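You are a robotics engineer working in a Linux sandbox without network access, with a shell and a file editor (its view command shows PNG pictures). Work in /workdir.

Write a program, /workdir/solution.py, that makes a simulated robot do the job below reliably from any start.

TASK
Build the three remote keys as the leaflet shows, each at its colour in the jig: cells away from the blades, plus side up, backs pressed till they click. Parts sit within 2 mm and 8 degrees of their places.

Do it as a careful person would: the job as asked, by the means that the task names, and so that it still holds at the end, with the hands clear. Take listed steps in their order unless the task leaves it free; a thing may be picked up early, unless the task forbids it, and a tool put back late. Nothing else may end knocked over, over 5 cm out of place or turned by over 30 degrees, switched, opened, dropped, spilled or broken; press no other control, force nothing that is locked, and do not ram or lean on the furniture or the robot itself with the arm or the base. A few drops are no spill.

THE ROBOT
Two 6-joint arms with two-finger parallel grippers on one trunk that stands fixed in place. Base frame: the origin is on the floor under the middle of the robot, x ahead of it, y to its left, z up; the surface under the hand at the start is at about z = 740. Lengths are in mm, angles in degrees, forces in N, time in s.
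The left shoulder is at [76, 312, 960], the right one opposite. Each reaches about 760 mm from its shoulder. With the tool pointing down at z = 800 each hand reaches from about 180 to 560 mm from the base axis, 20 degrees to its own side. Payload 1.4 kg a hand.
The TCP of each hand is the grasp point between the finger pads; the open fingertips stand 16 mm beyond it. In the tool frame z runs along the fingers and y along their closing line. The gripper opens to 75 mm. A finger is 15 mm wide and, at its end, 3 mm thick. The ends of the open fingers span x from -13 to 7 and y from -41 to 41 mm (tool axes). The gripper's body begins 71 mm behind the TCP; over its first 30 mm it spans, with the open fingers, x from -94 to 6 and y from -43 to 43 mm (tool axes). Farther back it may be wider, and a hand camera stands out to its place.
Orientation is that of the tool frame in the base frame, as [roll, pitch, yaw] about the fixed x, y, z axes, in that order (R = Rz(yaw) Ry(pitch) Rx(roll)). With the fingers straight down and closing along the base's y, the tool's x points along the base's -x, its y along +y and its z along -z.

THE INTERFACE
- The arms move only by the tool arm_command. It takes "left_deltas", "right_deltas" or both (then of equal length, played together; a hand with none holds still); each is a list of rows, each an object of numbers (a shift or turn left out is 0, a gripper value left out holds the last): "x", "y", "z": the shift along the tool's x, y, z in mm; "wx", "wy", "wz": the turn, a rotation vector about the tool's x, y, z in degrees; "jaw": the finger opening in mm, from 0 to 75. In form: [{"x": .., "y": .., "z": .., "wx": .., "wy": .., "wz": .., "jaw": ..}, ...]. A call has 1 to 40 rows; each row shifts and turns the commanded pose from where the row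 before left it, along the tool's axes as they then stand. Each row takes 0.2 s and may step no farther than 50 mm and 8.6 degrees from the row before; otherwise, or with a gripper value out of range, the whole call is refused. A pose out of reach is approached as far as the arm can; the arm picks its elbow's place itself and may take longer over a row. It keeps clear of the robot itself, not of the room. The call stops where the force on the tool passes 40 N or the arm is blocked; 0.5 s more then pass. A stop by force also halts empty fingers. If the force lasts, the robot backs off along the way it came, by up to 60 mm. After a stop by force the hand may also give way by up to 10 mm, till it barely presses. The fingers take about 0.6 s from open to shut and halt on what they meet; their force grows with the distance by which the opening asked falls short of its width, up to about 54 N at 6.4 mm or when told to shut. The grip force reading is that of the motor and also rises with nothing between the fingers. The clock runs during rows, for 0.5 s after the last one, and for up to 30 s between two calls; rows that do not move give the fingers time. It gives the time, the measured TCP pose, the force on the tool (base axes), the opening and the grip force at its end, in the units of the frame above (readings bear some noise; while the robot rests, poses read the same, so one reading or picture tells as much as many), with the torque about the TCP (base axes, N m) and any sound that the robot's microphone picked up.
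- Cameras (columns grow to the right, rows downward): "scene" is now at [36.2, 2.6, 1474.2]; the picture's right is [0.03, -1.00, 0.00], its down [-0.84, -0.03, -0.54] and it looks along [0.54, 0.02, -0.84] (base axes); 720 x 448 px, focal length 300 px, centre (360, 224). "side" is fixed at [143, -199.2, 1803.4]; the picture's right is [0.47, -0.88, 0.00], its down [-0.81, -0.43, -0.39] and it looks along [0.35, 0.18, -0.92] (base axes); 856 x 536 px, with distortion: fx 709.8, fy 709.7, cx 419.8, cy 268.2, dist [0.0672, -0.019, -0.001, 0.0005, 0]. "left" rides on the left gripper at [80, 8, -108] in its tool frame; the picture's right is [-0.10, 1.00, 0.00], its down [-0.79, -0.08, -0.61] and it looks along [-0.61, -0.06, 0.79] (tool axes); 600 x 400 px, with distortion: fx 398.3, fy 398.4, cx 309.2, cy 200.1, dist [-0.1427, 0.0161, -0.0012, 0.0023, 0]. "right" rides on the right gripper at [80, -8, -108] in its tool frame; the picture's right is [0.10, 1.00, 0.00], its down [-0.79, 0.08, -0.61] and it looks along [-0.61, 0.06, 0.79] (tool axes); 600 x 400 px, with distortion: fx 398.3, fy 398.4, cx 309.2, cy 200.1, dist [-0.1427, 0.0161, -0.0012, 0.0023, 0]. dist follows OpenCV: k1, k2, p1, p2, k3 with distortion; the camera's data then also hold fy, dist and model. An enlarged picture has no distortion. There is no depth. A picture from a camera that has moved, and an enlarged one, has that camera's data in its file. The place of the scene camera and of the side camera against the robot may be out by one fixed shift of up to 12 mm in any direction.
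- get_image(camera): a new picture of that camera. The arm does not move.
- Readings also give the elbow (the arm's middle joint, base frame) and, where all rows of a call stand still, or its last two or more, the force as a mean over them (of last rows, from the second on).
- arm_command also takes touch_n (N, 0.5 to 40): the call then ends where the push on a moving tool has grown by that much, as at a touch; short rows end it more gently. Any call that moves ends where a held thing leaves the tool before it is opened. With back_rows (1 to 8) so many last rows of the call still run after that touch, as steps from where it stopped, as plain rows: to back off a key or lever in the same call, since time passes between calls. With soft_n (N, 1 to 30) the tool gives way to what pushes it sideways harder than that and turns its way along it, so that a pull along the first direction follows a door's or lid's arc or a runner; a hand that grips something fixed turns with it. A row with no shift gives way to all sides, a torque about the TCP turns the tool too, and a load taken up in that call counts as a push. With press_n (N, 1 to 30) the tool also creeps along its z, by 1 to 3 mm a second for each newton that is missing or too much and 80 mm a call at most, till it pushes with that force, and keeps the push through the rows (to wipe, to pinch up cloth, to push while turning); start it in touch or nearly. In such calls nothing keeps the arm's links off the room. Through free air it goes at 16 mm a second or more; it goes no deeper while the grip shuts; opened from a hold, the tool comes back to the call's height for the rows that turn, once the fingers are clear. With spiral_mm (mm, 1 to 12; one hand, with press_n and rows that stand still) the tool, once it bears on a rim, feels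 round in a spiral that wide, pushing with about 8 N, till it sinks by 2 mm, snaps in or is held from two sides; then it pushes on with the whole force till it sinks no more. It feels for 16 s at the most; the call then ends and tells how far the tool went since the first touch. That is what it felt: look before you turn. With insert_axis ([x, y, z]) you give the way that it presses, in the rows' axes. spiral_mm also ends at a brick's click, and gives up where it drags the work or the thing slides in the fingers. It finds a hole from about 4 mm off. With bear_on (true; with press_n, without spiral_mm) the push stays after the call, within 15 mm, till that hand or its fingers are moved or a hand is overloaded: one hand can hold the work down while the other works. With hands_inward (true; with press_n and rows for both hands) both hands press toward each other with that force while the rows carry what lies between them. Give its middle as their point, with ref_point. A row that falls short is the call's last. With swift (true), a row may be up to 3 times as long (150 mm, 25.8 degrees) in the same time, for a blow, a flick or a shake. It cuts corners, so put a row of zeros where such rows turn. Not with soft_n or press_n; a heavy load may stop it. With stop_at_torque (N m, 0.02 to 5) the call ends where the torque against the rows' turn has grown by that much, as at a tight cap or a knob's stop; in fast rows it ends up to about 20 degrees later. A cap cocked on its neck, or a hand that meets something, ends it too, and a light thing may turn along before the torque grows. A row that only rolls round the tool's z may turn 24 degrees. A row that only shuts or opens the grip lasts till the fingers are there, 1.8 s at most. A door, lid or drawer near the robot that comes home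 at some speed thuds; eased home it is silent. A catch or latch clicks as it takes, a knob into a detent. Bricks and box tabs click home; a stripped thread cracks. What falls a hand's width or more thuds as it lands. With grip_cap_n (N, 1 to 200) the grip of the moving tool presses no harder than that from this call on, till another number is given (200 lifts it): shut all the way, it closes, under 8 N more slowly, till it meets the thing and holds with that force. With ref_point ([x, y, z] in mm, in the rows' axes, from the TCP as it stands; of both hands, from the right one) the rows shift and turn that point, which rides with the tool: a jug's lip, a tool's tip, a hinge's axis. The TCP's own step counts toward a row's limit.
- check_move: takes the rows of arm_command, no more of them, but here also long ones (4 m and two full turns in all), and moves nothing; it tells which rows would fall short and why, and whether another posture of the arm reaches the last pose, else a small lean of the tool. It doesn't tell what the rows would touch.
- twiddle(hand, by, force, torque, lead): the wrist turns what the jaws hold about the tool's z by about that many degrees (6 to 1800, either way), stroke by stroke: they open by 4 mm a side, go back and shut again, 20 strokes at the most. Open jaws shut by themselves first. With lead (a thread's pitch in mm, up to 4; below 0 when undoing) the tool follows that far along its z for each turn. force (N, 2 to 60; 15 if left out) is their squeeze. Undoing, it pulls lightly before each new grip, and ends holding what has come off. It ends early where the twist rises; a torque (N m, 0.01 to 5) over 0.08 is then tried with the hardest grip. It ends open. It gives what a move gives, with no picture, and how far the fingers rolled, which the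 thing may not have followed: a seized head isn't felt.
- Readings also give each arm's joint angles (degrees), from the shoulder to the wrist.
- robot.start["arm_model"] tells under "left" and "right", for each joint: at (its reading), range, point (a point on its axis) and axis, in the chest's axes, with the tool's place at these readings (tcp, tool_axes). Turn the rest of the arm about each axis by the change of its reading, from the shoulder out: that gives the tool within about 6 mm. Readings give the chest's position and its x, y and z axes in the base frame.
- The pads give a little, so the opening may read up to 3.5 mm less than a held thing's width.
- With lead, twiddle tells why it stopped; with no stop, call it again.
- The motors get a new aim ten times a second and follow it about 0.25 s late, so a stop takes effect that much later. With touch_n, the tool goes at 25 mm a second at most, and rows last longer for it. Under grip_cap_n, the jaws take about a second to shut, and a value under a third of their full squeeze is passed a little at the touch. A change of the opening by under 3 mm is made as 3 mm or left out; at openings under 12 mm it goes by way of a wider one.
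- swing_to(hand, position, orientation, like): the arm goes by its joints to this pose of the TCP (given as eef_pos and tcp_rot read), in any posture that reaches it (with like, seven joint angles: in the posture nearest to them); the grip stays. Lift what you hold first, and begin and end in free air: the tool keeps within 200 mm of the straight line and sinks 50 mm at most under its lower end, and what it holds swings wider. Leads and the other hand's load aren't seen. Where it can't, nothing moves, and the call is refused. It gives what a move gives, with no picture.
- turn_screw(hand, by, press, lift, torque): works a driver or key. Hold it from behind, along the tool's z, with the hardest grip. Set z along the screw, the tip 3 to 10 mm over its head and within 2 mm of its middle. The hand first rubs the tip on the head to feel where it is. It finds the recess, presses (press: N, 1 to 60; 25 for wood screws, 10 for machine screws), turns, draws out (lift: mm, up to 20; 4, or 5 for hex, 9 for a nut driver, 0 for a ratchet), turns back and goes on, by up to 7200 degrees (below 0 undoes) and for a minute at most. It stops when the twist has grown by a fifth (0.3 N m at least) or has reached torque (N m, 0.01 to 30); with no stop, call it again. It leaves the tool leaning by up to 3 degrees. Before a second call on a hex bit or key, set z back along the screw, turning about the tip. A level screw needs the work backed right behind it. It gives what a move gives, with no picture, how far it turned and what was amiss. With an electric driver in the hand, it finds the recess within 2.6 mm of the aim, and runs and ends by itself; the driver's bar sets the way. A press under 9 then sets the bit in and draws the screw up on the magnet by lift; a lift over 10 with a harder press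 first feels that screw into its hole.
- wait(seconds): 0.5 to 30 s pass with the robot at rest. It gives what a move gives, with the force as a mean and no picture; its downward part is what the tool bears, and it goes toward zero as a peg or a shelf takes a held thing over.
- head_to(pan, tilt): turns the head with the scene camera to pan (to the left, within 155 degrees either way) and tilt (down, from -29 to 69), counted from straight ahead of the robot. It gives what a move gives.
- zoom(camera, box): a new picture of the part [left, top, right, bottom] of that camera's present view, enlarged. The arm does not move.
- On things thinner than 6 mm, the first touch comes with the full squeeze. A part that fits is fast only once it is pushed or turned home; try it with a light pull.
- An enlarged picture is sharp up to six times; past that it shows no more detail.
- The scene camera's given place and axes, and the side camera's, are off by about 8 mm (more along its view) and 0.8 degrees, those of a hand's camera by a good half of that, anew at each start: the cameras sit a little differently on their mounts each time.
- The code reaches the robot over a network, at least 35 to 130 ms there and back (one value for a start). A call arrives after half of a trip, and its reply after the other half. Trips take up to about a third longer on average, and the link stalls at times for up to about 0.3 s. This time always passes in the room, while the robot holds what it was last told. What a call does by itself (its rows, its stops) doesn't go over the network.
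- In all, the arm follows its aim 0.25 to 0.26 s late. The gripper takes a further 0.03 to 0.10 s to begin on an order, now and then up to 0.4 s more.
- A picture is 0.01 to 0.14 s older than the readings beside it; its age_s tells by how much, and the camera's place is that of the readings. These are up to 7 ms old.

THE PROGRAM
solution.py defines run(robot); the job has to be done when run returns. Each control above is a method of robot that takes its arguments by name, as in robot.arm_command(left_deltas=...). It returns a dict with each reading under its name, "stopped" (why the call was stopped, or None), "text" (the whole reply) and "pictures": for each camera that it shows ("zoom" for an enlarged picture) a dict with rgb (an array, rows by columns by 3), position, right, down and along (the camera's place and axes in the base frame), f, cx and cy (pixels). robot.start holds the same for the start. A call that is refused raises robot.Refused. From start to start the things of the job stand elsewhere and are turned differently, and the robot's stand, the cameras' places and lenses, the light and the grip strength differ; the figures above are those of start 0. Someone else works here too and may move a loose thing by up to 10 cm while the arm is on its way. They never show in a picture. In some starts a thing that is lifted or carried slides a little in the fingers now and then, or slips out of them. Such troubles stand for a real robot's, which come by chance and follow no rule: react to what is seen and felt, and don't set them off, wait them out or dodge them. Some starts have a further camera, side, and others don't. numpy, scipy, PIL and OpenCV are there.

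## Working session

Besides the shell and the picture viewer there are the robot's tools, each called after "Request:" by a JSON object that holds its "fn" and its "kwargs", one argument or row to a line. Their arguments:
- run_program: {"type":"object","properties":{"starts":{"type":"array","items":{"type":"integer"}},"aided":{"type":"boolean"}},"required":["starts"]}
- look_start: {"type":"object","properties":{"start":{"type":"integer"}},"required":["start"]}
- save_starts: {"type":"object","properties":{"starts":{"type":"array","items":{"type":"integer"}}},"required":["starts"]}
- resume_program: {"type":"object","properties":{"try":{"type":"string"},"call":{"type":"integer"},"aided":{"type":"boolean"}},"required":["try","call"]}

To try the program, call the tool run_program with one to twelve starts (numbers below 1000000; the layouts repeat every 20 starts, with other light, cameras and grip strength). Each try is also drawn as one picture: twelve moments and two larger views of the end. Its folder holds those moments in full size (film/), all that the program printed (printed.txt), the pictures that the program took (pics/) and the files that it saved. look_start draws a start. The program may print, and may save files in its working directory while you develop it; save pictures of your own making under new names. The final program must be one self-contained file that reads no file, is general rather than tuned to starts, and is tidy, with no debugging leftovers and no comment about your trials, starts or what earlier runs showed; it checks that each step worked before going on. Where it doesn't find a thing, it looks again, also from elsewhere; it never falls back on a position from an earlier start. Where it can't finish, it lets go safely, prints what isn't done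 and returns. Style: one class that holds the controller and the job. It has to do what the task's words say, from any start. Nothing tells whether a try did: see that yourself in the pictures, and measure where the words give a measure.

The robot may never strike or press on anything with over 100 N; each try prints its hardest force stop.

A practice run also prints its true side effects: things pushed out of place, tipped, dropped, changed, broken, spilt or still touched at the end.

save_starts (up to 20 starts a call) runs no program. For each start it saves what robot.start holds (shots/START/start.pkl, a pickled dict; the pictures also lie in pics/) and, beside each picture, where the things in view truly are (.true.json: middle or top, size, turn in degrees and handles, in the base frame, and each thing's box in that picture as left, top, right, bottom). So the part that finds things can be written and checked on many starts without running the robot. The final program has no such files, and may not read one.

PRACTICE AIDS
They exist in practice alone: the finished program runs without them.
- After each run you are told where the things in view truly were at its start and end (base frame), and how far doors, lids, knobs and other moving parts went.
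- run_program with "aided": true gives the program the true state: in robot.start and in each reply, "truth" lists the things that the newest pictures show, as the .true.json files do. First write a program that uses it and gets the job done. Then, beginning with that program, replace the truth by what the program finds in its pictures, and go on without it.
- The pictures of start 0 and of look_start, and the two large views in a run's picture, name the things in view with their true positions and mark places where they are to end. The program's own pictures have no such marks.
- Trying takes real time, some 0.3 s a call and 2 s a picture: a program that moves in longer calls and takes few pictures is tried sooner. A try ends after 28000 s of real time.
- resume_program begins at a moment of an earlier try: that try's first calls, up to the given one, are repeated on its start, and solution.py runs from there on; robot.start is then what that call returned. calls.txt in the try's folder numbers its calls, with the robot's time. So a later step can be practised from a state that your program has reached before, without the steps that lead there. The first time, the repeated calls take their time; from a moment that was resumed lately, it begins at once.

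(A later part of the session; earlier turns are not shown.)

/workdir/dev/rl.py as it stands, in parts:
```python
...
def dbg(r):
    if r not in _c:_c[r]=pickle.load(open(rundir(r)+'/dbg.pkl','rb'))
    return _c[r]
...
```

```bash
cd /workdir && cat src/d_see.py src/g_plan.py
```

```text
# ---------------------------------------------------------------- the controller and the job

FIXED = np.zeros(6)
FLAT = np.array([2, 2, 0.05, 0.05, 0.05, 3])
FREE = np.array([4, 4, 4, 10, 10, 8])
LEANING = np.array([0.7, 0.7, 0.3, 2, 2, 0.01])
SEEN = np.array([2, 2, 0.8, 2, 2, 3])
SEATED = np.array([0.8, 0.8, 0, 0, 0, 1.2])
ASKEW = np.array([2.5, 2.5, 1.2, 6, 6, 3])
HELD = np.array([1, 1, 1, 3, 3, 3])
GOOD_MATCH = 0.6
TIP = np.array([0, 0, 16, 1])
BIAS_SIZES = np.r_[0.7, 1, 1, 2, 2, 2,  # zero points of the joints
                   12, 12, 3, 0.3, 0.3, 1,  # the head camera's idea of the room
                   3, 3, 3, 2, 2, 2,  # the wrist
                   1, 1, 1, 0.4, 0.4, 0.4,  # play, which changes as the arm moves
                   1, 1, 1]  # sag of the three pitching joints
JOINT_STIFFNESS = np.array([80, 80, 80, 10, 10, 10])  # N m / rad
JOINT_LAG = np.array([[-0.28, -1.4, -0.3, -0.65, -0.48, -0.38],  # by how much a joint stops short, either way
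                      [0.3, 0.75, 0.5, 0.34, 0.5, 0.33]])
JOINT_STEP = np.array([0.06, 0.5, 0.3, 0.25, 0.4, 0.3])  # the least that a joint slips
JOINT_PLAY = np.array([0.11, 0.03, 0.01, 0.03, 0.06, 0.03])  # half of the backlash
JOINT_FLEX = np.array([0.04, 0.05, 0.03, 0.03, 0.05, 0.01])  # share of the motor's lead by which a link yields
CARRY_HEIGHT = 795.0
PATIENCE = 8  # how often a step may fail
ORDER = ("shell", "board", "cell", "back")
TURNING_TILTS = (-29, 47)  # of the hand, as it takes and leaves a cell that it turns over
MOUTH = 3.0  # height over its seat at which a part meets the rim
LEEWAY = {"shell": 1.8, "board": 1.4, "cell": 2.0}  # how far off its seat's middle a part may be seen
RELEASE_GAPS = {"shell": 12, "board": 2, "cell": 3, "back": 12}
GRIPS = {  # x, top, depth and width of what is gripped, the turns of the hand, and whether the part can be fitted so
    "shell": [(3, SHELL_RIM, 5.0, 38, (0, 180), True), (46, 5.2, 3.5, 8.2, (0, 180), False)],
    "board": [(HOLDER_X, HOLDER_RIM, 2.9, 24.8, (*range(54, 127, 9), *range(234, 307, 9)), True),
              (HOLDER_X, HOLDER_RIM, 2.9, 24.8, (*range(-40, 41, 20), *range(140, 221, 20)), False)],
    "cell": [(0, CELL_TOP, 3.0, 20, range(0, 360, 10), True)],
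    "back": [(0, BACK_TOP - 1, 4.5, 38, (0, 180), True), (0, BACK_TOP - 1, 4.5, 68, (90, 270), True)]}


def above(tool, height=CARRY_HEIGHT):
    """The pose drawn up and back till the fingertips are at that height."""
    way = [0, 0, 0.4] - tool[:3, 2]
    return frame(*way * max(height - (tool @ TIP)[2], 0) / way[2]) @ tool


def fingertips(tool, opening):
    """The corners of the fingers' ends."""
    return apply(tool, np.array([(x, y * opening / 2, TIP[2]) for x in (-5.2, 5.2) for y in (-1, 1)]))


def top_of(part):
    return (part.pose @ [0, 0, part.shape.size[3], 1])[:3]


def rim_of(part, z=0.0):
    return np.array(outline(*part.shape.size[:3], z, "white"))[:, :3]


class KeyBuilder:
    def __init__(self, robot):
        self.robot, self.reading = robot, robot.start
        self.rng = np.random.default_rng(0)
        self.head = self.jig = None
        self.fixtures, self.nests, self.phantoms, self.misses, self.clicked = [], {}, [], [], False
        self.built, self.closed = {colour: {} for colour in COLOURS}, set()
        self.gains = dict.fromkeys(("scene", *MIRROR), 1.0)
        self.parts = [SimpleNamespace(kind=kind, tint=tint, shape=form, pose=None, spread=FREE, last=None)
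                      for kind, tint, form in [("shell", c, shell_shape(c)) for c in COLOURS]
                      + [("board", "green", board_shape())] * 3 + [("back", c, back_shape(c)) for c in COLOURS]
                      + [("cell", "white", PLUS_UP)] * 3]
        self.arms = {hand: self.new_arm(hand) for hand in MIRROR}

    # ------------------------------------------------------------ finding things

    def things(self):
        return self.fixtures + [part for part in self.parts if part.pose is not None]

    def head_view(self):
        """The whole work top, put together from eight enlarged pictures of the head camera."""
        whole = self.robot.get_image(camera="scene")["pictures"]["scene"]
        height, width = whole["rgb"].shape[:2]
        w, h = np.array([width, height]) * whole["f"] / 1800
        rows = []
        for j in (-1, 0):
            rows.append([])
            for i in (-2, -1, 0, 1):
                left, top = whole["cx"] + i * w, whole["cy"] + j * h
                box = [float(side) for side in (left, top, left + w, top + h)]
                tile = self.robot.zoom(camera="scene", box=box)["pictures"]["zoom"]
                k = 1800 / tile["f"]
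                warp = np.array([[k, 0, -i * width - k * tile["cx"]], [0, k, -j * height - k * tile["cy"]]])
                rows[-1].append(cv2.warpAffine(np.float32(tile["rgb"]), warp, (width, height),
                                               borderMode=cv2.BORDER_REPLICATE))
        picture = {"rgb": np.vstack([np.hstack(row) for row in rows]), "f": 1800, "cx": 2 * width, "cy": height}
        return make_view(picture, camera_pose(tile) if self.head is None else self.head, self.gains["scene"])

    def find_fixture(self, view, form, centre, spans):
        """Searches for a fixture round a pose, within one span of x, y and yaw after the other."""
        best, found = 0.5, None
        for x, y, yaw in spans:
            if best < 0.75:
                fixture, span = SimpleNamespace(shape=form, pose=None, spread=FIXED), np.array([x, y, 0, 0, 0, yaw])
                poses = centre @ twist(self.rng.uniform(-span, span, (180 * x, 6)))
                poses = poses[best_guesses(view, form.edges[:100], inv(view.camera) @ poses, 12, 8)]
                poses = np.resize(poses, (4000, 4, 4)) @ twist(self.rng.normal(size=(4000, 6)) * [5, 5, 0, 0, 0, 2])
                share = match(view, fixture, [], poses, np.array([10, 10, 12, 1, 1, 4]), 5, 4)
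                if share > best:
                    best, found = share, fixture
        return found

    def find_fixtures(self, view):
        """Finds the jig and the trays, reads the nests' colours, and trues the head camera up on them."""
        jig = self.find_fixture(view, jig_shape([None] * 3), frame(520, 0, JIG_TOP), [(160, 260, 16)] * 3)
        if jig is None:
            return False
        self.fixtures = [jig] + [self.find_fixture(view, tray_shape(posts), jig.pose @ frame(25, y, TRAY_TOP - JIG_TOP),
                                                   [(15, 15, 2), (60, 60, 8), (160, 120, 16)])
                                 for posts, y in ((LEFT_POSTS, 245), (RIGHT_POSTS, -245))]
        if None in self.fixtures:
            return False
        corners = np.array([[x, y, 0] for x in (-80, 80) for y in (-80, 80)])
        ground = np.vstack([apply(f.pose, corners + [0, 0, TABLE - z])
                            for f, z in zip(self.fixtures, (JIG_TOP, TRAY_TOP, TRAY_TOP))])
        centre = ground.mean(0)
        rise = np.degrees(np.linalg.lstsq((ground - centre)[:, :2], (ground - centre)[:, 2], rcond=None)[0])
        level = frame(*centre[:2], TABLE, roll=-rise[1], pitch=rise[0]) @ frame(*-centre)
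        view.camera = level @ view.camera
        for fixture, z in zip(self.fixtures, (JIG_TOP, TRAY_TOP, TRAY_TOP)):
            fixture.pose = frame(*(level @ fixture.pose)[:2, 3], z, yaw=heading(fixture.pose))
        self.jig = jig
        self.balance("scene", view, [])
        rows = (NEST_PITCH, 0, -NEST_PITCH)
        dots = apply(inv(view.camera) @ self.jig.pose, np.array([[DOT_X, y, 0] for y in rows]))
        blueness = sample(view, project(view, dots)[None])[0] @ [-1, 0, 1]
        colours = [COLOURS[rank] for rank in np.argsort(np.argsort(blueness))]
        self.jig.shape = jig_shape(colours)
        refine(view, self.fixtures, [FLAT * [1, 1, 0, 0, 0, 1]] * 3, self.fixtures,
               camera_spread=np.diag([5, 5, 5, 0.5, 0.5, 0.1]))
        self.head = view.camera
        self.nests = {colour: self.jig.pose @ frame(y=y) for colour, y in zip(colours, rows)}
        return True

    def balance(self, camera, view, others):
        """Sets a camera's gains so that the jig looks a middle grey."""
        spots = [(x, y, 0) for x in range(-40, 70, 15) for y in range(-100, 101, 20)]
        grey = np.median(colours_at(view, self.jig.pose, spots, others), 0)
        gains = np.clip(130, 0.8 * grey.mean(), 1.4 * grey.mean()) / grey
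        view.image, view.gradients = view.image * gains, {}
        self.gains[camera] = self.gains[camera] * gains

    def ground(self, x, y):
        """Height of the table, or of the fixture on it, at a place."""
        for z in (POST_TOP, JIG_TOP, TRAY_TOP):
            if any(depth_inside(fixture, np.array([[x, y, z - 1]]))[0] > 0 for fixture in self.fixtures):
                return z
        return TABLE

    def lay_flat(self, view, part, others, share):
        """Takes the part as lying flat on the table or a fixture if the picture agrees with that."""
        eye, top, yaw = view.camera[:3, 3], top_of(part), heading(part.pose)
        best, part.spread = share - 0.08, FREE
        for level in (POST_TOP, JIG_TOP, TRAY_TOP, TABLE):
            z = level - (6 if (part.kind, level) == ("back", POST_TOP) else 0)
            x, y, _ = eye + (top - eye) * (z + part.shape.size[3] - eye[2]) / (top[2] - eye[2])
            spot = np.array([[x, y, level + 2.5]])
            if self.ground(x, y) == level and all(depth_inside(other, spot)[0] < 0 for other in others):
                for form in (PLUS_UP, MINUS_UP) if part.kind == "cell" else (part.shape,):
                    flat = SimpleNamespace(shape=form, pose=frame(x, y, z, yaw=yaw))
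                    refine(view, [flat], [FLAT], others, reaches=(3, 2, 2))
                    flat_share = agreement(view, flat, others)[0]
                    if flat_share > best + 0.1 * (part.spread is FLAT):
                        best, part.shape, part.pose, part.spread = flat_share, form, flat.pose, FLAT
                if part.spread is FLAT:
                    return best
        return share

    def guesses(self, view, part, centre, shift, n):
        """Poses in which the part might lie, with its top near the centre."""
        lean = self.rng.uniform(0, 1, n) ** 2 * (80 if part.kind == "cell" else 25)
        way = self.rng.uniform(0, 2 * np.pi, n)
        tops = centre + self.rng.normal(size=(n, 3)) * [shift, shift, 0]
        turns = np.outer(self.rng.uniform(-180, 180, n), np.eye(6)[5])
        poses = twist(np.c_[tops, lean * np.cos(way), lean * np.sin(way), 0 * way]) @ twist(turns)
        return poses[openness(view, poses) > 0.25] @ frame(z=-part.shape.size[3])

    def rivals(self, part):
        """The known parts of the same colour."""
        return [other for other in self.parts
                if other is not part and other.pose is not None and other.tint == part.tint]

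    def on_jig(self, points):
        return np.all(abs(apply(inv(self.jig.pose), points) - [7, 0, 0]) < [68, 115, 50], -1)

    def lying_matches(self, view, part, others, near):
        """Fits the part where it was last, where its colour stands out, and in the nests."""
        small = part.kind == "cell"
        size, count = (20, 36) if small else (50, 12 if part.tint == "white" else 6)
        spots = [] if part.last is None else [part.last]
        spots += [spot for spot in blobs(view, part.tint, size, count, lambda points: ~self.on_jig(points), POST_TOP)
                  if not overlaps(view, spot, self.rivals(part))]
        spots += list(blobs(view, part.tint, size, count, self.on_jig, JIG_TOP + part.shape.size[3] + 5))
        spots += [(nest @ [HOLDER_X * small, 0, SHELL_RIM, 1])[:3] for nest in self.nests.values()]
        for spot in filter(near, spots):
            trial = SimpleNamespace(**vars(part))
            level = int(np.clip(view.focal[0] / norm(spot - view.camera[:3, 3]) * (1 if small else 2), 2, 5))
            poses = self.guesses(view, part, spot, 2.5 if small else 4, 1500 if small else 5000)
            share = match(view, trial, others, poses, FREE, level, 3, lambda thing: -slope(thing.pose) / 500)
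            if part.kind in ("shell", "board") and share > 0.3:
                share = match(view, trial, others, trial.pose @ [frame(), frame(yaw=180)], FREE, 2, 2,
                              lambda thing: part.kind == "shell" and blade_vote(view, thing, others) / 200)
            if share > 0.5 - 0.15 * small:
                share = self.lay_flat(view, trial, others, share)
                if small and trial.spread is FREE:
                    share -= 0.15 + min(slope(trial.pose), 90 if part.last is None else 25) / 200
                if part.tint != "white" or stands_out(view, trial, others):
                    yield share, trial

    def leaning_matches(self, view, cell, others, near):
        """Fits a cell that leans on a post, or on a side of the jig, against which it is dim."""
        ring = [frame(yaw=yaw) @ frame(5.85) for yaw in range(0, 360, 6)]
        walls = [(self.fixtures[1].pose @ frame(CELL_POST_X, y) @ ring, False) for y in POST_ROWS]
        for k, (out, half) in enumerate(((70.5, 117.5), (117.5, 70.5)) * 2):
            side = self.jig.pose @ frame(7, 0, TABLE - JIG_TOP, yaw=90 * k)
            walls.append(([side @ frame(out, y) for y in np.arange(-half, half)], True))
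        for feet, dim in walls:
            height = JIG_TOP - TABLE if dim else POST_TOP - TRAY_TOP
            leans = [frame(height / np.tan(lean), pitch=np.degrees(lean)) @ frame(-10)
                     for lean in np.arange(np.arcsin(height / 20), 1.15, 0.05)]
            poses = np.reshape([foot @ leans for foot in feet if near(foot[:3, 3])], (-1, 4, 4))
            poses = poses[openness(view, poses) > (0.45 if dim else 0.15)]
            if len(poses):
                trial = SimpleNamespace(shape=dim_shape(cell) if dim else cell.shape)
                share = match(view, trial, others, poses, LEANING, 2, 4) * (0.8 if dim else 0.9)
                yield share, SimpleNamespace(**{**vars(cell), "pose": trial.pose, "spread": LEANING})

    def suspicion(self, part):
        """By how much less a match counts: far from the work, or where an earlier one came to nothing."""
        top = top_of(part)
        gap = min(z - self.ground(x, y) for x, y, z in apply(part.pose, rim_of(part)[::4]))
        x, y, _, _ = inv(self.jig.pose) @ [*top, 1]
        far = 250 if part.kind == "back" else 200
        if abs(y) > 540 or x > far + 90 or gap > 25 or top[2] < self.ground(*top[:2]) - 7:
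            return 1
        remote = x > far or abs(y) > 470 or (part.last is not None and norm(top - part.last) > 130)
        return 0.1 * (remote + sum(kind == part.kind and norm(top - spot) < 5 for kind, spot in self.phantoms))

    def is_mistaken(self, view, trial, rivals, others):
        """Whether a match is mostly hidden, has the wrong looks, or is really that of a known part."""
        top = top_of(trial)
        level = top[2] + (3 if trial.kind == "cell" else -3)
        higher = [rival for rival in rivals if rival.kind != trial.kind and top_of(rival)[2] > level]
        return (overlaps(view, top, higher)
                or any(rival.kind == trial.kind and norm((top_of(rival) - top)[:2]) < 12 for rival in rivals)
                or agreement(view, trial, others)[1] < 0.25 * len(trial.shape.edges)
                or not has_colour(view, trial, others) or (trial.kind == "back" and is_hollow(view, trial, others)))

    def find(self, view, part, others, reach=np.inf):
        """Searches the view for the part, within reach of where it was, and puts it at the best good match."""
        def near(spot):
            return part.last is None or norm(spot - part.last) < reach

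        best, others = 0, [other for other in others if other is not part]
        leaning = self.leaning_matches(view, part, others, near) if part.kind == "cell" else ()
        for share, trial in chain(self.lying_matches(view, part, others, near), leaning):
            share -= self.suspicion(trial)
            if (share > max(best, 0.45 if trial.spread is LEANING else GOOD_MATCH)
                    and not self.is_mistaken(view, trial, self.rivals(part), others)):
                best, part.shape, part.pose, part.spread = share, trial.shape, trial.pose, trial.spread
                if best > (0.9 if part.kind == "cell" else 0.85):
                    break
        return best

    def track(self, view, part, close=False):
        """Fits the part where it was last seen, or searches round there. Tells whether it was found.

        Close to the fingers their shadow spoils the picture, and the earlier pose counts for more.
        A steep part that is seen edge-on keeps its pose.
        """
        others = [other for other in view.others if other is not part]
        ways = [(dim_shape(part), part.spread / 12, 0.4), (part.shape, part.spread, 0.4),
                (dim_shape(part), part.spread, 0.55)]
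        for form, spread, least in ways[not close:2 + (part.kind == "cell")]:
            trial = SimpleNamespace(**{**vars(part), "shape": form})
            refine(view, [trial], [spread], others)
            share = agreement(view, trial, others)[0]
            stayed = norm(offset(part.pose, trial.pose)) < 1.5
            if share > (least if stayed else 0.65) and (spread is not part.spread or has_colour(view, trial, others)):
                part.pose = trial.pose
                if part.spread is FREE:
                    self.lay_flat(view, part, others, share)
                if part.kind == "shell" and blade_vote(view, part, others) < -12:
                    part.pose = part.pose @ frame(yaw=180)
                break
        else:
            if slope(part.pose) < 25 or openness(view, part.pose) > 0.3:
                self.lose(part)
                self.find(view, part, others, 30)
        part.spread = FLAT if part.spread is FLAT else SEEN
        return part.pose is not None

    def lose(self, part):
        """Forgets where a part is; a key that had it must be built anew from there."""
        part.last, part.pose = top_of(part), None
        for key in self.built.values():
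            if key.get(part.kind) is part:
                for kind in ORDER[ORDER.index(part.kind):]:
                    key.pop(kind, None)

    def follow(self, view, key):
        """Keeps up with the parts of a key, which shift within their play."""
        shift = np.eye(4)
        for part in key.values():
            others = [other for other in view.others if other is not part]
            old, part.pose = part.pose, shift @ part.pose
            best = max(agreement(view, part, others)[0], 0.55)
            for start in (part.pose, old):
                trial = SimpleNamespace(shape=part.shape, pose=start)
                refine(view, [trial], [SEATED], others)
                share, count = agreement(view, trial, others)
                if count > 30 and share > best:
                    best, part.pose = share, trial.pose
            shift = part.pose @ inv(old)

    def survey(self):
        """Checks on all parts with the head camera, both arms being out of its way."""
        for arm in self.arms.values():
            self.park(arm)
        view = self.head_view()
        if self.jig is None and not self.find_fixtures(view):
            raise RuntimeError("the jig and the trays are not in sight")
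        for parts in (self.loose_parts(), [part for key in self.built.values() for part in key.values()]):
            for part in sorted(parts, key=lambda part: -ORDER.index(part.kind)):
                if part.pose is not None and is_gone(view, part, self.things()):
                    self.lose(part)
            for part in parts:
                if part.pose is None:
                    self.find(view, part, self.things())

    # ------------------------------------------------------------ choosing a grasp

    def strain(self, arm, tool):
        """How awkward a pose and the way down to it are for the arm; infinite if out of reach."""
        joints = [self.solve(arm, tool)]
        joints.append(None if joints[0] is None else self.solve(arm, above(frame(z=10) @ tool)))
        if joints[1] is None:
            return np.inf
        elbow = min(q[2] for q in joints)
        room = min(np.minimum(q - JOINT_RANGE[:, 0], JOINT_RANGE[:, 1] - q).min() for q in joints)
        if elbow < 30 or room < 8:
            return np.inf
        return (180 - slope(tool) + 0.1 * abs(joints[0][5]) + max(65 - elbow, 0) ** 2 / 30 + max(20 - room, 0))

    def crowding(self, tool, opening, skip=None):
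        """How near the hand comes to anything but what is right under it; infinite if it would run into it."""
        points = [(x, sign * (opening / 2 + y), z) for z, rear, thickness in FINGER_ROOM
                  for x in np.linspace(rear, 5.8, 4) for y in (0, thickness) for sign in (1, -1)]
        points += [(x, y, z) for x, z, side in HAND_ROOM for y in range(-side, side + 1, 14)]
        points = apply(tool, np.array(points))
        gap = min([points[:, 2].min() + 2.5 - TABLE]
                  + [-depth_inside(thing, points + [0, 0, 2.5 * (thing.shape.size != PLUS_UP.size)]).max()
                     for thing in self.things() if thing is not skip])
        return np.inf if gap < 0.3 else 15 * max(2.3 - gap, 0)

    def grasps(self, part, cramped):
        """Ways to grip the part, and whether it can then go on to its seat (a cell with minus up: be turned over)."""
        lean, small = slope(part.pose), part.kind == "cell"
        room = 4 if cramped else 5 if part.kind == "board" else 9
        tilts = [*np.arange(-5 * round(lean / 5) - 5, 48 + lean, 5)]
        if part.shape is MINUS_UP and (inv(self.jig.pose) @ part.pose)[0, 3] < -95:
            tilts.append(TURNING_TILTS[0])
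        for x, top, depth, width, turns, direct in GRIPS[part.kind]:
            depth = (depth + 2 * (small and lean > 15)) * (0.6 if cramped > 1 else 1)
            direct = direct and (part.spread is FLAT or not small)
            for turn, tilt in product(turns, tilts):
                if lean < 72 and abs((part.pose @ frame(yaw=turn))[2, 1]) < (0.2 if small else 0.45):
                    along, angle = np.clip(tilt / 10, -2.5, 2.5), np.radians(abs(tilt))
                    bite = max((depth - (5.2 - abs(along)) * np.sin(angle)) / max(np.cos(angle), 0.7), 1.5)
                    pose = pointing_down(x, 0, top, turn, tilt) @ frame(-along, 0, bite - TIP[2])
                    yield SimpleNamespace(pose=pose, x=x, width=width, opening=min(max(width + room, 13), 75),
                                          direct=direct and (part.shape is not MINUS_UP or tilt == TURNING_TILTS[0]))

    def plan(self, part, seat, cramped=0):
        """The best arm and grasp for the part, and by what turn it goes on to its seat, if it can."""
        turns = {"cell": range(0, 360, 15), "back": (0, 180)}.get(part.kind, (0,))
        options = []
        for grasp in self.grasps(part, cramped):
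            tool = part.pose @ grasp.pose
            for arm in self.arms.values():
                if inverse(arm.hand, tool @ frame(z=-25)) is not None or inverse(arm.hand, tool) is not None:
                    cost = (self.strain(arm, tool) + 15 * (grasp.width > 60) + 40 * (grasp.width < 10)
                            + 20 * abs(tool[2, 1]) + 20 * sum(norm(offset(tool, miss)) < 25 for miss in self.misses))
                    options.append((cost, arm, grasp))
        best = np.inf, None, None, None
        for cost, arm, grasp in sorted(options, key=lambda option: option[0]):
            if cost < best[0]:
                cost += self.crowding(part.pose @ grasp.pose, grasp.opening, part)
            if cost < best[0]:
                ways = [(90, None)]
                if seat is not None and grasp.direct and part.shape is MINUS_UP:
                    ways = [(0, 0)]
                elif seat is not None and grasp.direct:
                    ways += [(1.5 * self.strain(arm, seat @ frame(yaw=turn) @ grasp.pose), turn) for turn in turns]
                extra, turn = min(ways, key=lambda way: way[0])
                if cost + extra < best[0]:
                    best = cost + extra, arm, grasp, turn
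        return self.plan(part, seat, cramped + 1) if best[1] is None and cramped < 2 else best
```

```bash
cd /workdir && dev/sm 048; cat dev/mk.py dev/rl.py dev/ed.py
```

```text
== 048_start129 |17 shR |50 shW |93 shB SD |158 boR (187 sl2.0 xy-0.1,-0.2 0.74/0.75) |187 boW |218 boB T251:2.9[-1.9 -1.7 2.0] |266 ceR N |352 ceW N |438 ceB SD N |521 baR P14 |567 baW P11 (606 sl8.2 xy0.1,-0.2 0.73/0.88) |606 baB DRAG SEARCH T679:2.9[-0.4 -2.4 1.3] P14 (690 sl1.1 xy-0.5,-0.7 0.83/0.93) END 690
== 048_start130 |17 shR SD |70 shW |107 shB SD SD |201 boR |242 boW T270:2.9[-2.2 -1.6 2.1] |275 boB |314 ceR N |389 ceW N |457 ceB (527 sl3.8 xy-0.1,-0.6 0.89/0.92) N (542 sl4.9 xy0.1,-0.7 0.85/0.99) |553 baR P11 |607 baW T640:2.5[-2.1 -2.4 1.7] P11 (650 sl0.8 xy0.4,-0.6 0.74/0.9) |650 baB P11 END 690
== 048_start131 |17 shR |45 shW |73 shB |114 boR |155 boW |185 boB |222 ceR (252 sl6.5 xy0.9,-0.5 0.81/0.94) N (268 sl5.4 xy-0.6,0.5 0.95/0.81) |269 ceW (317 sl2.3 xy2.0,-1.4 0.98/0.97) N |332 ceB N |393 baR T440:2.9[-1.8 -2.1 1.7] P11 |450 baW P11 (493 sl3.9 xy-0.2,-0.4 0.9/0.84) |493 baB DRAG SEARCH P11 END 557
== 048_start134 |17 shR |48 shW |74 shB SD |148 boR (183 sl2.0 xy0.4,-0.6 0.68/0.71) N (203 sl1.1 xy-0.7,-0.6 0.69/0.69) |203 boW |237 boB |276 ceR (306 sl3.9 xy-0.2,0.2 0.93/0.93) N |320 ceW (347 sl1.6 xy1.4,-0.7 0.99/1.0) N |360 ceB !438 SLIP |448 ceB (450 sl11.0 xy0.7,0.2 0.57/0.99) N (463 sl3.8 xy-0.5,-0.5 0.96/0.89) |474 baR DRAG SEARCH P11 |564 baW P14 (614 sl4.7 xy0.0,0.6 0.92/0.79) |614 baB P11 (659 sl9.4 xy-0.4,-0.8 0.93/0.87) END 659
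== 048_start136 |17 shR |47 shW |80 shB SD |157 boR !171 a board has left the fingers !175 SLIP |185 boR SEARCH SEARCH (228 sl1.0 xy0.6,-0.7 0.71/0.72) |228 boW SEARCH |268 boB SEARCH !297 a board is nowhere to be seen |307 boB SEARCH !336 a board is nowhere to be seen |346 boB SEARCH !375 a board is nowhere to be seen |385 boB SEARCH !414 a board is nowhere to be seen |424 boB SEARCH !453 a board is nowhere to be seen |463 boB SEARCH !492 a board is nowhere to be seen |502 boB SEARCH !531 a board is nowhere to be seen |541 boB SEARCH !570 a board is nowhere to be seen |580 ceR (618 sl4.3 xy0.6,0.2 0.88/1.0) N |632 ceW (713 sl2.4 xy1.1,-1.7 0.98/0.98) N |726 baR T777:2.9[-2.0 -1.4 0.9] P11 |787 baW DRAG SEARCH P14 (862 sl5.0 xy-0.1,-0.3 0.92/0.76) END 862
== 048_start138 |17 shR |55 shW |82 shB |130 boR |164 boW |194 boB T221:2.9[-0.7 -3.1 2.8] |236 ceR (278 sl4.3 xy0.0,0.3 0.86/0.99) N (293 sl4.4 xy0.1,0.7 0.83/0.97) |294 ceW (322 sl3.8 xy0.2,-0.6 0.93/0.99) N |337 ceB SD N |415 baR P11 |458 baW P11 (494 sl4.6 xy-0.3,-0.5 0.97/0.84) |494 baB P11 END 541
== 048_start139 |17 shR |47 shW |74 shB SD |136 boR |173 boW |207 boB |246 ceR (300 sl2.0 xy1.7,-0.5 0.96/1.0) N |315 ceW N (411 sl3.7 xy-1.1,0.6 0.98/0.98) |412 ceB SD N |505 baR P14 |572 baW P8 |620 baB T653:2.9[-1.6 -2.1 0.5] P14 END 664
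== 048_start141 |17 shR |57 shW |91 shB SD !135 a shell has left the fingers |145 shB SEARCH 146:thud !180 a shell is nowhere to be seen |190 shB SEARCH !225 a shell is nowhere to be seen |235 shB SEARCH !270 a shell is nowhere to be seen |280 shB SEARCH !315 a shell is nowhere to be seen |325 shB SEARCH !360 a shell is nowhere to be seen |370 shB SEARCH !405 a shell is nowhere to be seen |415 shB SEARCH !450 a shell is nowhere to be seen |460 boR |509 boW |546 ceR (573 sl1.7 xy1.4,-0.5 1.0/1.0) N |587 ceW N (680 sl4.1 xy-0.6,1.2 0.97/0.94) |681 baR P11 |734 baW P11 END 778
== 048_start142 |17 shR |47 shW |77 shB SD |148 boR |184 boW |215 boB |254 ceR (276 sl1.4 xy1.3,-0.1 0.97/1.0) N (288 sl3.3 xy-0.5,1.4 0.98/0.94) |289 ceW N (352 sl4.0 xy-1.2,0.6 0.94/0.99) |353 ceB SD N |453 baR P11 |494 baW P11 (531 sl1.6 xy0.1,-0.5 0.83/0.94) |531 baB SD P5 END 611
== 048_start143 |17 shR |49 shW !60 a shell has left the fingers |70 shW SEARCH 71:thud !99 a shell is nowhere to be seen |109 shW SEARCH !138 a shell is nowhere to be seen |148 shW SEARCH !177 a shell is nowhere to be seen |187 shW SEARCH !216 a shell is nowhere to be seen |226 shW SEARCH !255 a shell is nowhere to be seen |265 shW SEARCH !294 a shell is nowhere to be seen |304 shW SEARCH !333 a shell is nowhere to be seen |343 shB |376 boR T416:2.9[-2.6 -2.4 2.5] (421 sl7.7 xy1.3,2.5 0.48/0.89) N (442 sl8.2 xy0.9,2.0 0.47/0.93) N (463 sl7.5 xy1.2,2.0 0.47/0.92) N |483 boB |526 ceR N |583 ceB N |666 baR T729:2.9[-2.1 -1.4 0.8] P11 (739 sl1.6 xy-0.1,-0.2 0.83/0.89) |739 baB P11 END 784
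== 048_start145 |17 shR |44 shW |80 shB SD |162 boR |196 boW |226 boB |265 ceR N (323 sl5.3 xy-0.3,0.9 0.87/0.85) |324 ceW SD (403 sl2.9 xy1.3,1.5 0.91/0.99) N |416 ceB SD !448 a cell is not where it was |458 ceB (497 sl2.9 xy-0.2,0.2 0.93/1.0) N (510 sl3.6 xy-0.1,0.2 0.93/1.0) |521 baR T548:2.9[-3.3 -1.9 0.6] P11 |558 baW SD P17 (746 sl4.5 xy0.2,-0.2 0.76/0.75) |746 baB T871:2.9[-6.4 -5.6 1.8] P23 T946:2.9[-1.2 -16.7 97.2] P26 T1022:2.9[-31.5 -19.1 10.2] P29 T1099:2.9[-33.5 -19.3 9.2] P32 !1114 the blue back doesn't click SD |1143 baB !1209 the fingers have missed a back |1220 baB !1286 the fingers have missed a back |1297 baB !1363 the fingers have missed a back |1374 baB DRAG SEARCH !1474 the fingers have missed a back |1485 baB !1551 the fingers have missed a back |1562 baB !1628 the fingers have missed a back |1639 baB DRAG SEARCH !1737 the fingers have missed a back END 1737
== 048_start146 |17 shR |51 shW |87 shB |128 boR |158 boW |188 boB |228 ceR N |296 ceW N (368 sl4.4 xy0.1,0.4 0.85/0.94) |369 ceB SD (440 sl2.7 xy0.7,0.5 0.92/1.0) N |463 baR P11 |510 baW T542:2.9[-2.6 -1.7 1.2] P11 (552 sl0.9 xy0.1,-0.4 0.84/0.92) |552 baB P11 END 608
# usage: mk.py MAIN [RUN CALL]  -> builds solution.py with the debugging harness (and a saved state)
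import sys,glob,pickle,base64,zlib
s=''.join(open(f).read() for f in sorted(glob.glob('/workdir/src/[a-y]_*.py')))+open('/workdir/dev/dbg.py').read()+open(f'/workdir/dev/{sys.argv[1]}.py').read()
if len(sys.argv)>2:
    d=pickle.load(open(glob.glob(f'/workdir/runs/{sys.argv[2]}*/dbg.pkl')[0],'rb'))
    n=int(sys.argv[3]);d=d['states'][n] if n in d['states'] else d['looks'][n]['state']
    s+=f'\nN0={sys.argv[-1]}\nimport base64,zlib\nSTATE=zlib.decompress(base64.b64decode({base64.b64encode(zlib.compress(d))!r}))\n'
compile(s,'s','exec');open('/workdir/solution.py','w').write(s)
# replay helpers: rebuild the state at a look of a run
from lib import *
exec(open('/workdir/dev/dbg.py').read().split('def _wrap')[0].replace("open('log.txt','w')","open('/dev/null','w')"))
np.set_printoptions(precision=2,suppress=True,linewidth=170)
_c={}
def rundir(r): return sorted(glob.glob(f'/workdir/runs/{r}*'),key=len)[0]
def dbg(r):
    if r not in _c:_c[r]=pickle.load(open(rundir(r)+'/dbg.pkl','rb'))
    return _c[r]
def at(r,n):
    L=dbg(r)['looks'][n];d=pickle.loads(L['state']);pic={**L['cam'],'rgb':cv2.imread(f'{rundir(r)}/r{n:04d}.png')[:,:,::-1]}
    k=KeyBuilder(NS(start=d['reading'],get_image=lambda camera:{'pictures':{camera:pic}}));Debug.restore(k,L['state'])
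    return k,k.arms[L['hand']],pic,[k.all[i] for i in L['parts']]
def topdown(view,pose,z,w,h,s=12):
    x,y=np.meshgrid(np.arange(-w,w,1/s),np.arange(h,-h,-1/s));return np.clip(sample(view,project(view,apply(inv(view.camera)@pose,np.stack([x,y,0*x+z],-1))))[:,:,::-1],0,255)
import glob
def rep(a,b,n=1):
    hits=[f for f in sorted(glob.glob('/workdir/src/*.py')) if a in open(f).read()]
    assert sum(open(f).read().count(a) for f in hits)==n,(a[:60],hits)
    for f in hits:
        s=open(f).read();open(f,'w').write(s.replace(a,b))
def put(name,text):
    "replace a function or method"
    import re
    for f in sorted(glob.glob('/workdir/src/*.py')):
        s=open(f).read();m=re.search(r'^( *)def '+name+r'\(',s,re.M)
        if m:
            ind=len(m.group(1));e=re.search(r'\n\n+(?= {0,%d}\S)'%ind,s[m.start():]);end=m.start()+e.start() if e else len(s.rstrip('\n'))
            open(f,'w').write(s[:m.start()]+text.strip('\n')+s[end:] if text.strip() else s[:m.start()].rstrip('\n')+s[end:]);return
    raise KeyError(name)
def add(f,text): 
    f=glob.glob(f'/workdir/src/{f}_*.py')[0];s=open(f).read();open(f,'w').write(s.rstrip('\n')+'\n\n'+text.strip('\n')+'\n\n')
```

```bash
cd /workdir && cat dev/dbg.py; dev/lg 048_start143 49 72; echo; dev/lg 048_start141 120 147; echo; dev/lg 048_start136 157 186
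```

```text
import pickle,os,time,traceback
Trouble=(RuntimeError,ValueError)
np.set_printoptions(precision=1,suppress=True,linewidth=200)
def p6(T): return np.r_[T[:3,3],Rotation.from_matrix(T[:3,:3]).as_euler('xyz',degrees=True)]
def fm(v): return '['+' '.join('%.1f'%x for x in v)+']'
def draw(im,view,things,others,sc=1):
    for t in things:
        e=seen_edges(view,t,others)
        if not len(e):continue
        u,n=project_edges(view,inv(view.camera)@t.pose,e);gp,s=edge_gaps(view,u,n,e,2)
        for a,b,k in zip((u+.5)*sc-.5,n,(abs(gp)<.8)&(s>3)):
            d=b[::-1]*[1,-1]*1.3;cv2.line(im,tuple(((a-d)*16).astype(int)),tuple(((a+d)*16).astype(int)),(0,255,255) if k else (255,0,255),1,cv2.LINE_AA,4)
class Spy:
    def __init__(s,r): s.r=r;s.start=r.start;s.Refused=r.Refused;s.n=globals().get('N0',0);s.pic=None;s.truth=None;s.calls=[];s.f=open('log.txt','w');s.depth=0
    def log(s,*a): print(s.n,' '*s.depth,*a,file=s.f,flush=True)
    def __getattr__(s,name):
        def f(**k):
            s.n+=1;r=getattr(s.r,name)(**k)
            if r.get('pictures'): s.pic=list(r['pictures'].values())[0];s.truth=r.get('truth')
            if 'time' in r and 'left_eef_pos' in r: s.calls.append((s.n,{a:b for a,b in r.items() if a not in('pictures','truth')},{h:a.aim.copy() for h,a in s.k.arms.items()}))
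            if r.get('stopped'): s.log('STOPPED',r['stopped'])
            for l in r['text'].split('\n'):
                if any(w in l.lower() for w in('sound','click','thud','heard')): s.log('SOUND',l,[a for a in r if 'left' not in a and 'right' not in a])
            return r
        return f
class Debug(KeyBuilder):
    def __init__(s,robot):
        super().__init__(Spy(robot));s.robot.k=s;s.log=s.robot.log;s.all=list(s.parts);s.zooms={};s.looks={};s.states={};s.heads={}
    def state(s):
        return pickle.dumps(dict(gains=s.gains,head=s.head,fix=[f.pose for f in s.fixtures],nests=s.nests,parts=[(p.pose,[n for n in('FIXED','FLAT','FREE','LEANING','SEEN') if globals()[n] is p.spread]+[p.last]) for p in s.all],minus=[p.shape is MINUS_UP for p in s.all],closed=s.closed,kept=[s.ix(p) for p in s.parts],
          built={c:{k:s.ix(p) for k,p in b.items()} for c,b in s.built.items()},arms={h:{**vars(a),'part':s.ix(a.part)} for h,a in s.arms.items()},reading={a:b for a,b in s.reading.items() if a not in('pictures','truth','text','arm_model')}))
    def ix(s,p): return None if p is None else [q is p for q in s.all].index(True)
    def restore(s,b):
        s.all=list(s.parts);d=pickle.loads(b);s.gains=d.get('gains',s.gains);s.head=d['head'];s.nests=d['nests'];s.fixtures=[SimpleNamespace(shape=f,pose=p,spread=FIXED) for f,p in zip([jig_shape(list(s.nests)),tray_shape(LEFT_POSTS),tray_shape(RIGHT_POSTS)],d['fix'])];s.jig=s.fixtures[0]
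        for p,(T,n) in zip(s.parts,d['parts']):p.pose=T;p.spread=globals()[n[0]];p.last=n[1] if len(n)>1 else None
        s.built={c:{k:s.parts[i] for k,i in b.items()} for c,b in d['built'].items()};s.reading=d['reading']
        for h,a in d['arms'].items(): vars(s.arms[h]).update(a);s.arms[h].part=None if a['part'] is None else s.parts[a['part']]
        s.closed=d.get('closed',set());s.parts=[s.all[i] for i in d.get('kept',range(12))]
        for p,m in zip(s.all,d.get('minus',[])):p.shape=MINUS_UP if m else p.shape
        for c in s.closed:s.all[COLOURS.index(c)].shape=key_shape(c)
    def head_view(s,*a):
        v=super().head_view(*a);cv2.imwrite(f'h{s.robot.n:04d}.png',v.image[:,:,::-1].clip(0,255).round().astype(np.uint8))
        s.heads[s.robot.n]=dict(state=s.state() if s.nests else None,view={a:b for a,b in vars(v).items() if a not in('image','gradients')},truth=s.robot.truth);return v
    def locate_hand(s,arm,picture):
        T=s.tool(arm);v=super().locate_hand(arm,picture);s.lv=v;v.jump=offset(T,s.tool(arm));return v
    def look(s,arm,part=None,colour=None):
        parts=[part] if part else [];ot=[]
        st=s.state();s.lv=None;s.held_view=None;n=s.robot.n+1
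        try: return super().look(arm,part,colour)
        finally:
            p=s.robot.pic;v=s.lv;im=cv2.resize((255*(p['rgb'][:,:,::-1]/255.)**.7).astype(np.uint8),None,fx=1.5,fy=1.5,interpolation=cv2.INTER_CUBIC);o='look '+arm.hand[0]
            s.looks[n]=dict(state=st,hand=arm.hand,parts=[s.ix(q) for q in parts],colour=colour,cam={a:b for a,b in p.items() if a!='rgb'},q=s.joints(arm),tool=s.tool(arm),share=getattr(v,'share',None),truth=s.robot.truth)
            cv2.imwrite(f'r{n:04d}.png',p['rgb'][:,:,::-1])
            if v is not None:
                ot=s.things()+[s.gripper(arm,s.tool(arm))];draw(im,v,[t for t in s.things() if t is not arm.part],ot,1.5)
                o+=' cam %.2f/%d/%d'%getattr(v,'share',(0,0,0))+' jump %.1f %.1f'%(norm(v.jump[:3]),norm(v.jump[3:]))
            if s.held_view:
                hv,h,f=s.held_view;draw(im,hv,[h],f,1.5);o+=' held %.2f '%hv.share+fm(p6(frame(pitch=180)@h.pose))+(' at '+fm(p6(arm.part.pose)) if arm.part and arm.part.pose is not None else '')
            for q in parts if v else []: o+=f' {q.kind} '+('LOST' if q.pose is None else '%.2f '%agreement(v,q,ot)[0]+fm(p6(q.pose))+'F'*(q.spread is FLAT)+'-'*(q.shape is MINUS_UP))
            s.log(o);cv2.imwrite(f'o{n:04d}.jpg',im,[1,88])
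    def servo(s,arm,goal,tolerance,point=TIP,*a,**k):
        n=super().servo(arm,goal,tolerance,point,*a,**k);T=s.tool(arm)
        s.log('servo',n,'left',fm(np.r_[((T-goal)@point)[:3],Rotation.from_matrix(T[:3,:3]@goal[:3,:3].T).as_rotvec(degrees=True)]),'F',fm(s.reading[arm.hand+'_ft_force']));return n
    def set_jaw(s,arm,o):
        super().set_jaw(arm,o);s.log('jaw %.1f'%o,s.reading[arm.hand+'_opening'],s.reading[arm.hand+'_gripper_force'])
    def plan(s,part,seat,*a):
        t=time.time();r=super().plan(part,seat,*a)
        if r[1]: T=part.pose@r[2].pose;s.log('plan %.0f'%r[0],r[1].hand,'turn',r[3],'tool',fm(p6(T@frame(pitch=180))),'w',r[2].width,'%.1fs'%(time.time()-t))
        return r
    def finish(s):
        pickle.dump(dict(zooms=s.zooms,heads=s.heads,looks=s.looks,states=s.states,calls=s.robot.calls),open('dbg.pkl','wb'))
def _wrap(name):
    def f(s,*a,**k):
        if s.nests: s.states.setdefault(s.robot.n,s.state())
        s.log(name.upper(),*[getattr(x,'hand',None) or (f'{x.kind}{s.ix(x)}' if hasattr(x,'kind') else x if isinstance(x,(str,int)) else '') for x in a]);s.robot.depth+=1
        try: return getattr(KeyBuilder,name)(s,*a,**k)
        except Trouble as e: s.log('TROUBLE',name,e);raise
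        finally:
            s.robot.depth-=1
            if s.nests: s.states[s.robot.n]=s.state()
    f.__name__=name;setattr(Debug,name,f)
for _n in('pick','set_down','insert','survey','calibrate','snap_on','tuck_in','nudge','fit_part','recover','let_go','turn_over','drag','search'):
    if hasattr(KeyBuilder,_n):_wrap(_n)
def run(robot):
    k=Debug(robot)
    try: main(k)
    except Exception: print(traceback.format_exc()[-700:]);k.log(traceback.format_exc())
    finally: k.finish()
49 look l cam 0.89/497/1 jump 0.8 0.6
49 SEATED? shell [-0.1 0.2 -1.0 0.2 0.6] flat [-0.7 0.6 -0.1] 0.98 0.99
49 FIT_PART shell white
49 plan 32 left turn 0 tool [428.1 241.6 774.7 0 -10.0 6.7] w 38 0.1s
49 PICK shell1 
49 plan 32 left turn 0 tool [428.1 241.6 774.7 0 -10.0 6.7] w 38 0.1s
51 look l cam 0.95/681/1 jump 0.5 0.4 shell 0.98 [426.2 241.5 755.0 0 0 6.7]F
53 look l cam 0.94/619/1 jump 0.8 0.1 shell 0.96 [426.1 241.5 755.0 0 0 6.7]F
54 servo 1 left [-0.8 -1.0 -1.6 -0.1 0.4 -0.1] F [3.1 -0.8 0.6]
55 look l cam 0.93/585/1 jump 0.5 0.1 shell 0.94 [426.1 241.5 755.0 0 0 6.7]F
56 servo 1 left [0.6 -0.9 -0.1 -0.1 0.2 -0.0] F [-1.7 0.2 2.4]
57 look l cam 0.94/564/1 jump 0.4 0 shell 0.95 [426.1 241.4 755.0 0 0 6.7]F
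57 servo 0 left [0.4 -0.9 0.2 -0.1 0.2 -0.0] F [-1.7 0.2 2.4]
58 jaw 34.5 37.1 16.3
60 look l
60 TROUBLE pick a shell has left the fingers
60 TROUBLE fit_part a shell has left the fingers
60 RECOVER
60 SURVEY
70 FIT_PART shell white
70 SEARCH shell1 True
71 SOUND heard: thud ['stopped', 'text', 'time', 'chest position', 'chest axes', 'head pan, tilt', 'heard', 'truth', 'pictures']
72 look l cam 0.93/386/1 jump 1.0 0.4

120 look r cam 0.92/172/1 jump 0.1 0.1 shell 0.92 [340.3 -49.9 740.0 0 0 -0.2]F
128 servo 8 left [1.1 0.9 0 0.6 0.1 -0.2] F [0.8 0.4 0.2]
129 look r cam 0.91/156/1 jump 0.4 0.1 shell 0.91 [340.1 -50.0 740.0 0 0 -0.1]F
131 servo 2 left [0.4 0.7 0.3 -0.2 -0.2 0.1] F [-0.1 -0.9 0.5]
132 look r cam 0.89/156/1 jump 0.5 0 shell 0.88 [340.1 -49.7 740.0 0 0 -0.0]F
132 servo 0 left [0.4 0 0.1 -0.2 -0.2 0.0] F [-0.1 -0.9 0.5]
133 jaw 34.5 37.3 25.1
135 look r
135 TROUBLE pick a shell has left the fingers
135 TROUBLE fit_part a shell has left the fingers
135 RECOVER
135 SURVEY
145 FIT_PART shell blue
145 SEARCH shell2 True
146 SOUND heard: thud ['stopped', 'text', 'time', 'chest position', 'chest axes', 'head pan, tilt', 'heard', 'truth', 'pictures']
147 look r cam 0.94/93/1 jump 0.6 0.1

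157 FIT_PART board red
157 plan 60 right turn 0 tool [452.4 -265.8 775.9 0 -20.0 54.5] w 24.8 0.6s
157 plan 59 right turn 0 tool [451.7 -201.8 775.9 0 -20.0 54.5] w 24.8 0.7s
157 plan 61 right turn 0 tool [453.1 -329.7 775.9 0 -20.0 54.5] w 24.8 0.5s
157 PICK board4 
157 plan 59 right turn 0 tool [451.7 -201.8 775.9 0 -20.0 54.5] w 24.8 0.6s
159 look r cam 0.78/689/1 jump 0.6 0.3 board 0.80 [468.3 -199.4 755.0 0 0 0.7]F
161 look r cam 0.82/561/1 jump 0.2 0.1 board 0.73 [468.3 -199.4 755.0 0 0 0.8]F
163 servo 2 left [1.4 0.7 0.4 0.1 -0.2 0.1] F [0.7 0.3 0.8]
164 look r cam 0.81/533/1 jump 0.4 0.1 board 0.67 [468.3 -199.4 755.0 0 0 0.8]F
167 servo 3 left [0.1 -0.3 0 0.2 -0.1 -0.3] F [0.0 1.2 1.1]
168 look r cam 0.79/512/1 jump 0.2 0.1 board 0.60 [468.3 -199.5 755.0 0 0 0.8]F
168 servo 0 left [0.0 -0.1 -0.1 0.2 -0.2 -0.3] F [0.0 1.2 1.1]
169 jaw 19.3 23.6 32.8
171 look r
171 TROUBLE pick a board has left the fingers
171 TROUBLE fit_part a board has left the fingers
171 RECOVER
171 SURVEY
172 STOPPED stopped in row 1 (right hand): the held thing left the tool; the commanded pose is now the measured one
175 TROUBLE survey stopped in row 1 (right hand): the held thing left the tool; the commanded pose is now the measured one
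175 TROUBLE recover stopped in row 1 (right hand): the held thing left the tool; the commanded pose is now the measured one
175 RECOVER
175 SURVEY
185 FIT_PART board red
185 SEARCH board3 False
```

```bash
cd /workdir/dev && cat > q1.py <<'E'
from rl import *
import sys
for r,a,b,h in (('048_start143',56,73,'left'),('048_start141',131,148,'right'),('048_start136',167,178,'right')):
    print(r)
    for n,c,aim in dbg(r)['calls']:
        if a<=n<=b: print(n,c['time'],c[h+'_eef_pos'],c[h+'_opening'],c[h+'_gripper_force'],c[h+'_ft_force'],c.get('heard'),c.get('stopped'))
E
python3 q1.py; cd ..; python3 - <<'E'
import cv2,numpy as np
ims=[cv2.imread(f) for f in ('runs/048_start143/o0060.jpg','runs/048_start141/o0135.jpg','runs/048_start136/o0171.jpg','runs/048_start136/o0168.jpg')]
cv2.imwrite('view/a.png',np.vstack([np.hstack(ims[:2]),np.hstack(ims[2:])]))
E
```

```text
048_start143
56 58.7 [430.8, 241.6, 772.4] 47.0 0.0 [-1.7, 0.2, 2.4] None None
58 60.5 [430.9, 241.6, 772.3] 37.1 16.3 [-0.1, -1.0, 2.4] None None
59 62.5 [425.9, 240.3, 808.6] 38.0 0.4 [-0.2, -0.6, -2.5] None None
61 64.7 [252.0, 412.9, 959.9] 37.1 16.3 [3.9, 1.0, 1.2] None None
71 71.2 [414.8, 243.4, 815.0] 75.0 0.0 [-2.9, 0.6, 1.4] thud None
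73 76.4 [414.7, 235.3, 818.0] 75.0 0.1 [6.8, -0.2, -1.4] None None
048_start141
131 144.7 [335.1, -47.2, 761.2] 47.0 0.1 [-0.1, -0.9, 0.5] None None
133 146.6 [334.3, -47.5, 761.6] 37.3 25.1 [0.7, 0.2, 0.8] None None
134 149.2 [331.7, -47.5, 813.4] 37.8 0.9 [1.0, -0.2, -2.5] None None
136 153.1 [249.9, -431.1, 962.7] 37.3 24.2 [1.8, -1.0, 0.2] None None
146 162.5 [322.9, -53.5, 815.5] 75.1 0.0 [-2.5, -1.8, 0.4] thud None
148 166.5 [334.5, -51.8, 818.1] 75.1 0.0 [1.5, 1.2, -1.6] None None
048_start136
167 178.6 [444.1, -205.7, 775.1] 30.0 0.0 [0.0, 1.2, 1.1] None None
169 180.2 [444.6, -205.8, 775.3] 23.6 32.8 [0.8, 0.3, 1.8] None None
170 182.2 [441.4, -211.7, 811.9] 24.7 0.6 [-0.6, 1.1, -3.5] None None
172 183.0 [442.8, -214.6, 815.8] 19.0 0.1 [1.1, 0.8, -1.7] None stopped in row 1 (right hand): the held thing left the tool; the commanded pose is now the measured one
173 184.5 [433.5, -222.3, 847.1] 19.0 0.0 [-0.7, 0.3, -1.7] None None
174 185.3 [433.3, -222.0, 846.6] 19.0 0.0 [0.7, -0.2, 0.3] None None
175 186.1 [433.3, -221.9, 846.7] 19.0 0.1 [1.3, 0.3, -0.5] None None
176 190.3 [235.5, -423.4, 961.0] 19.0 0.0 [5.3, -2.0, 2.1] None None
```

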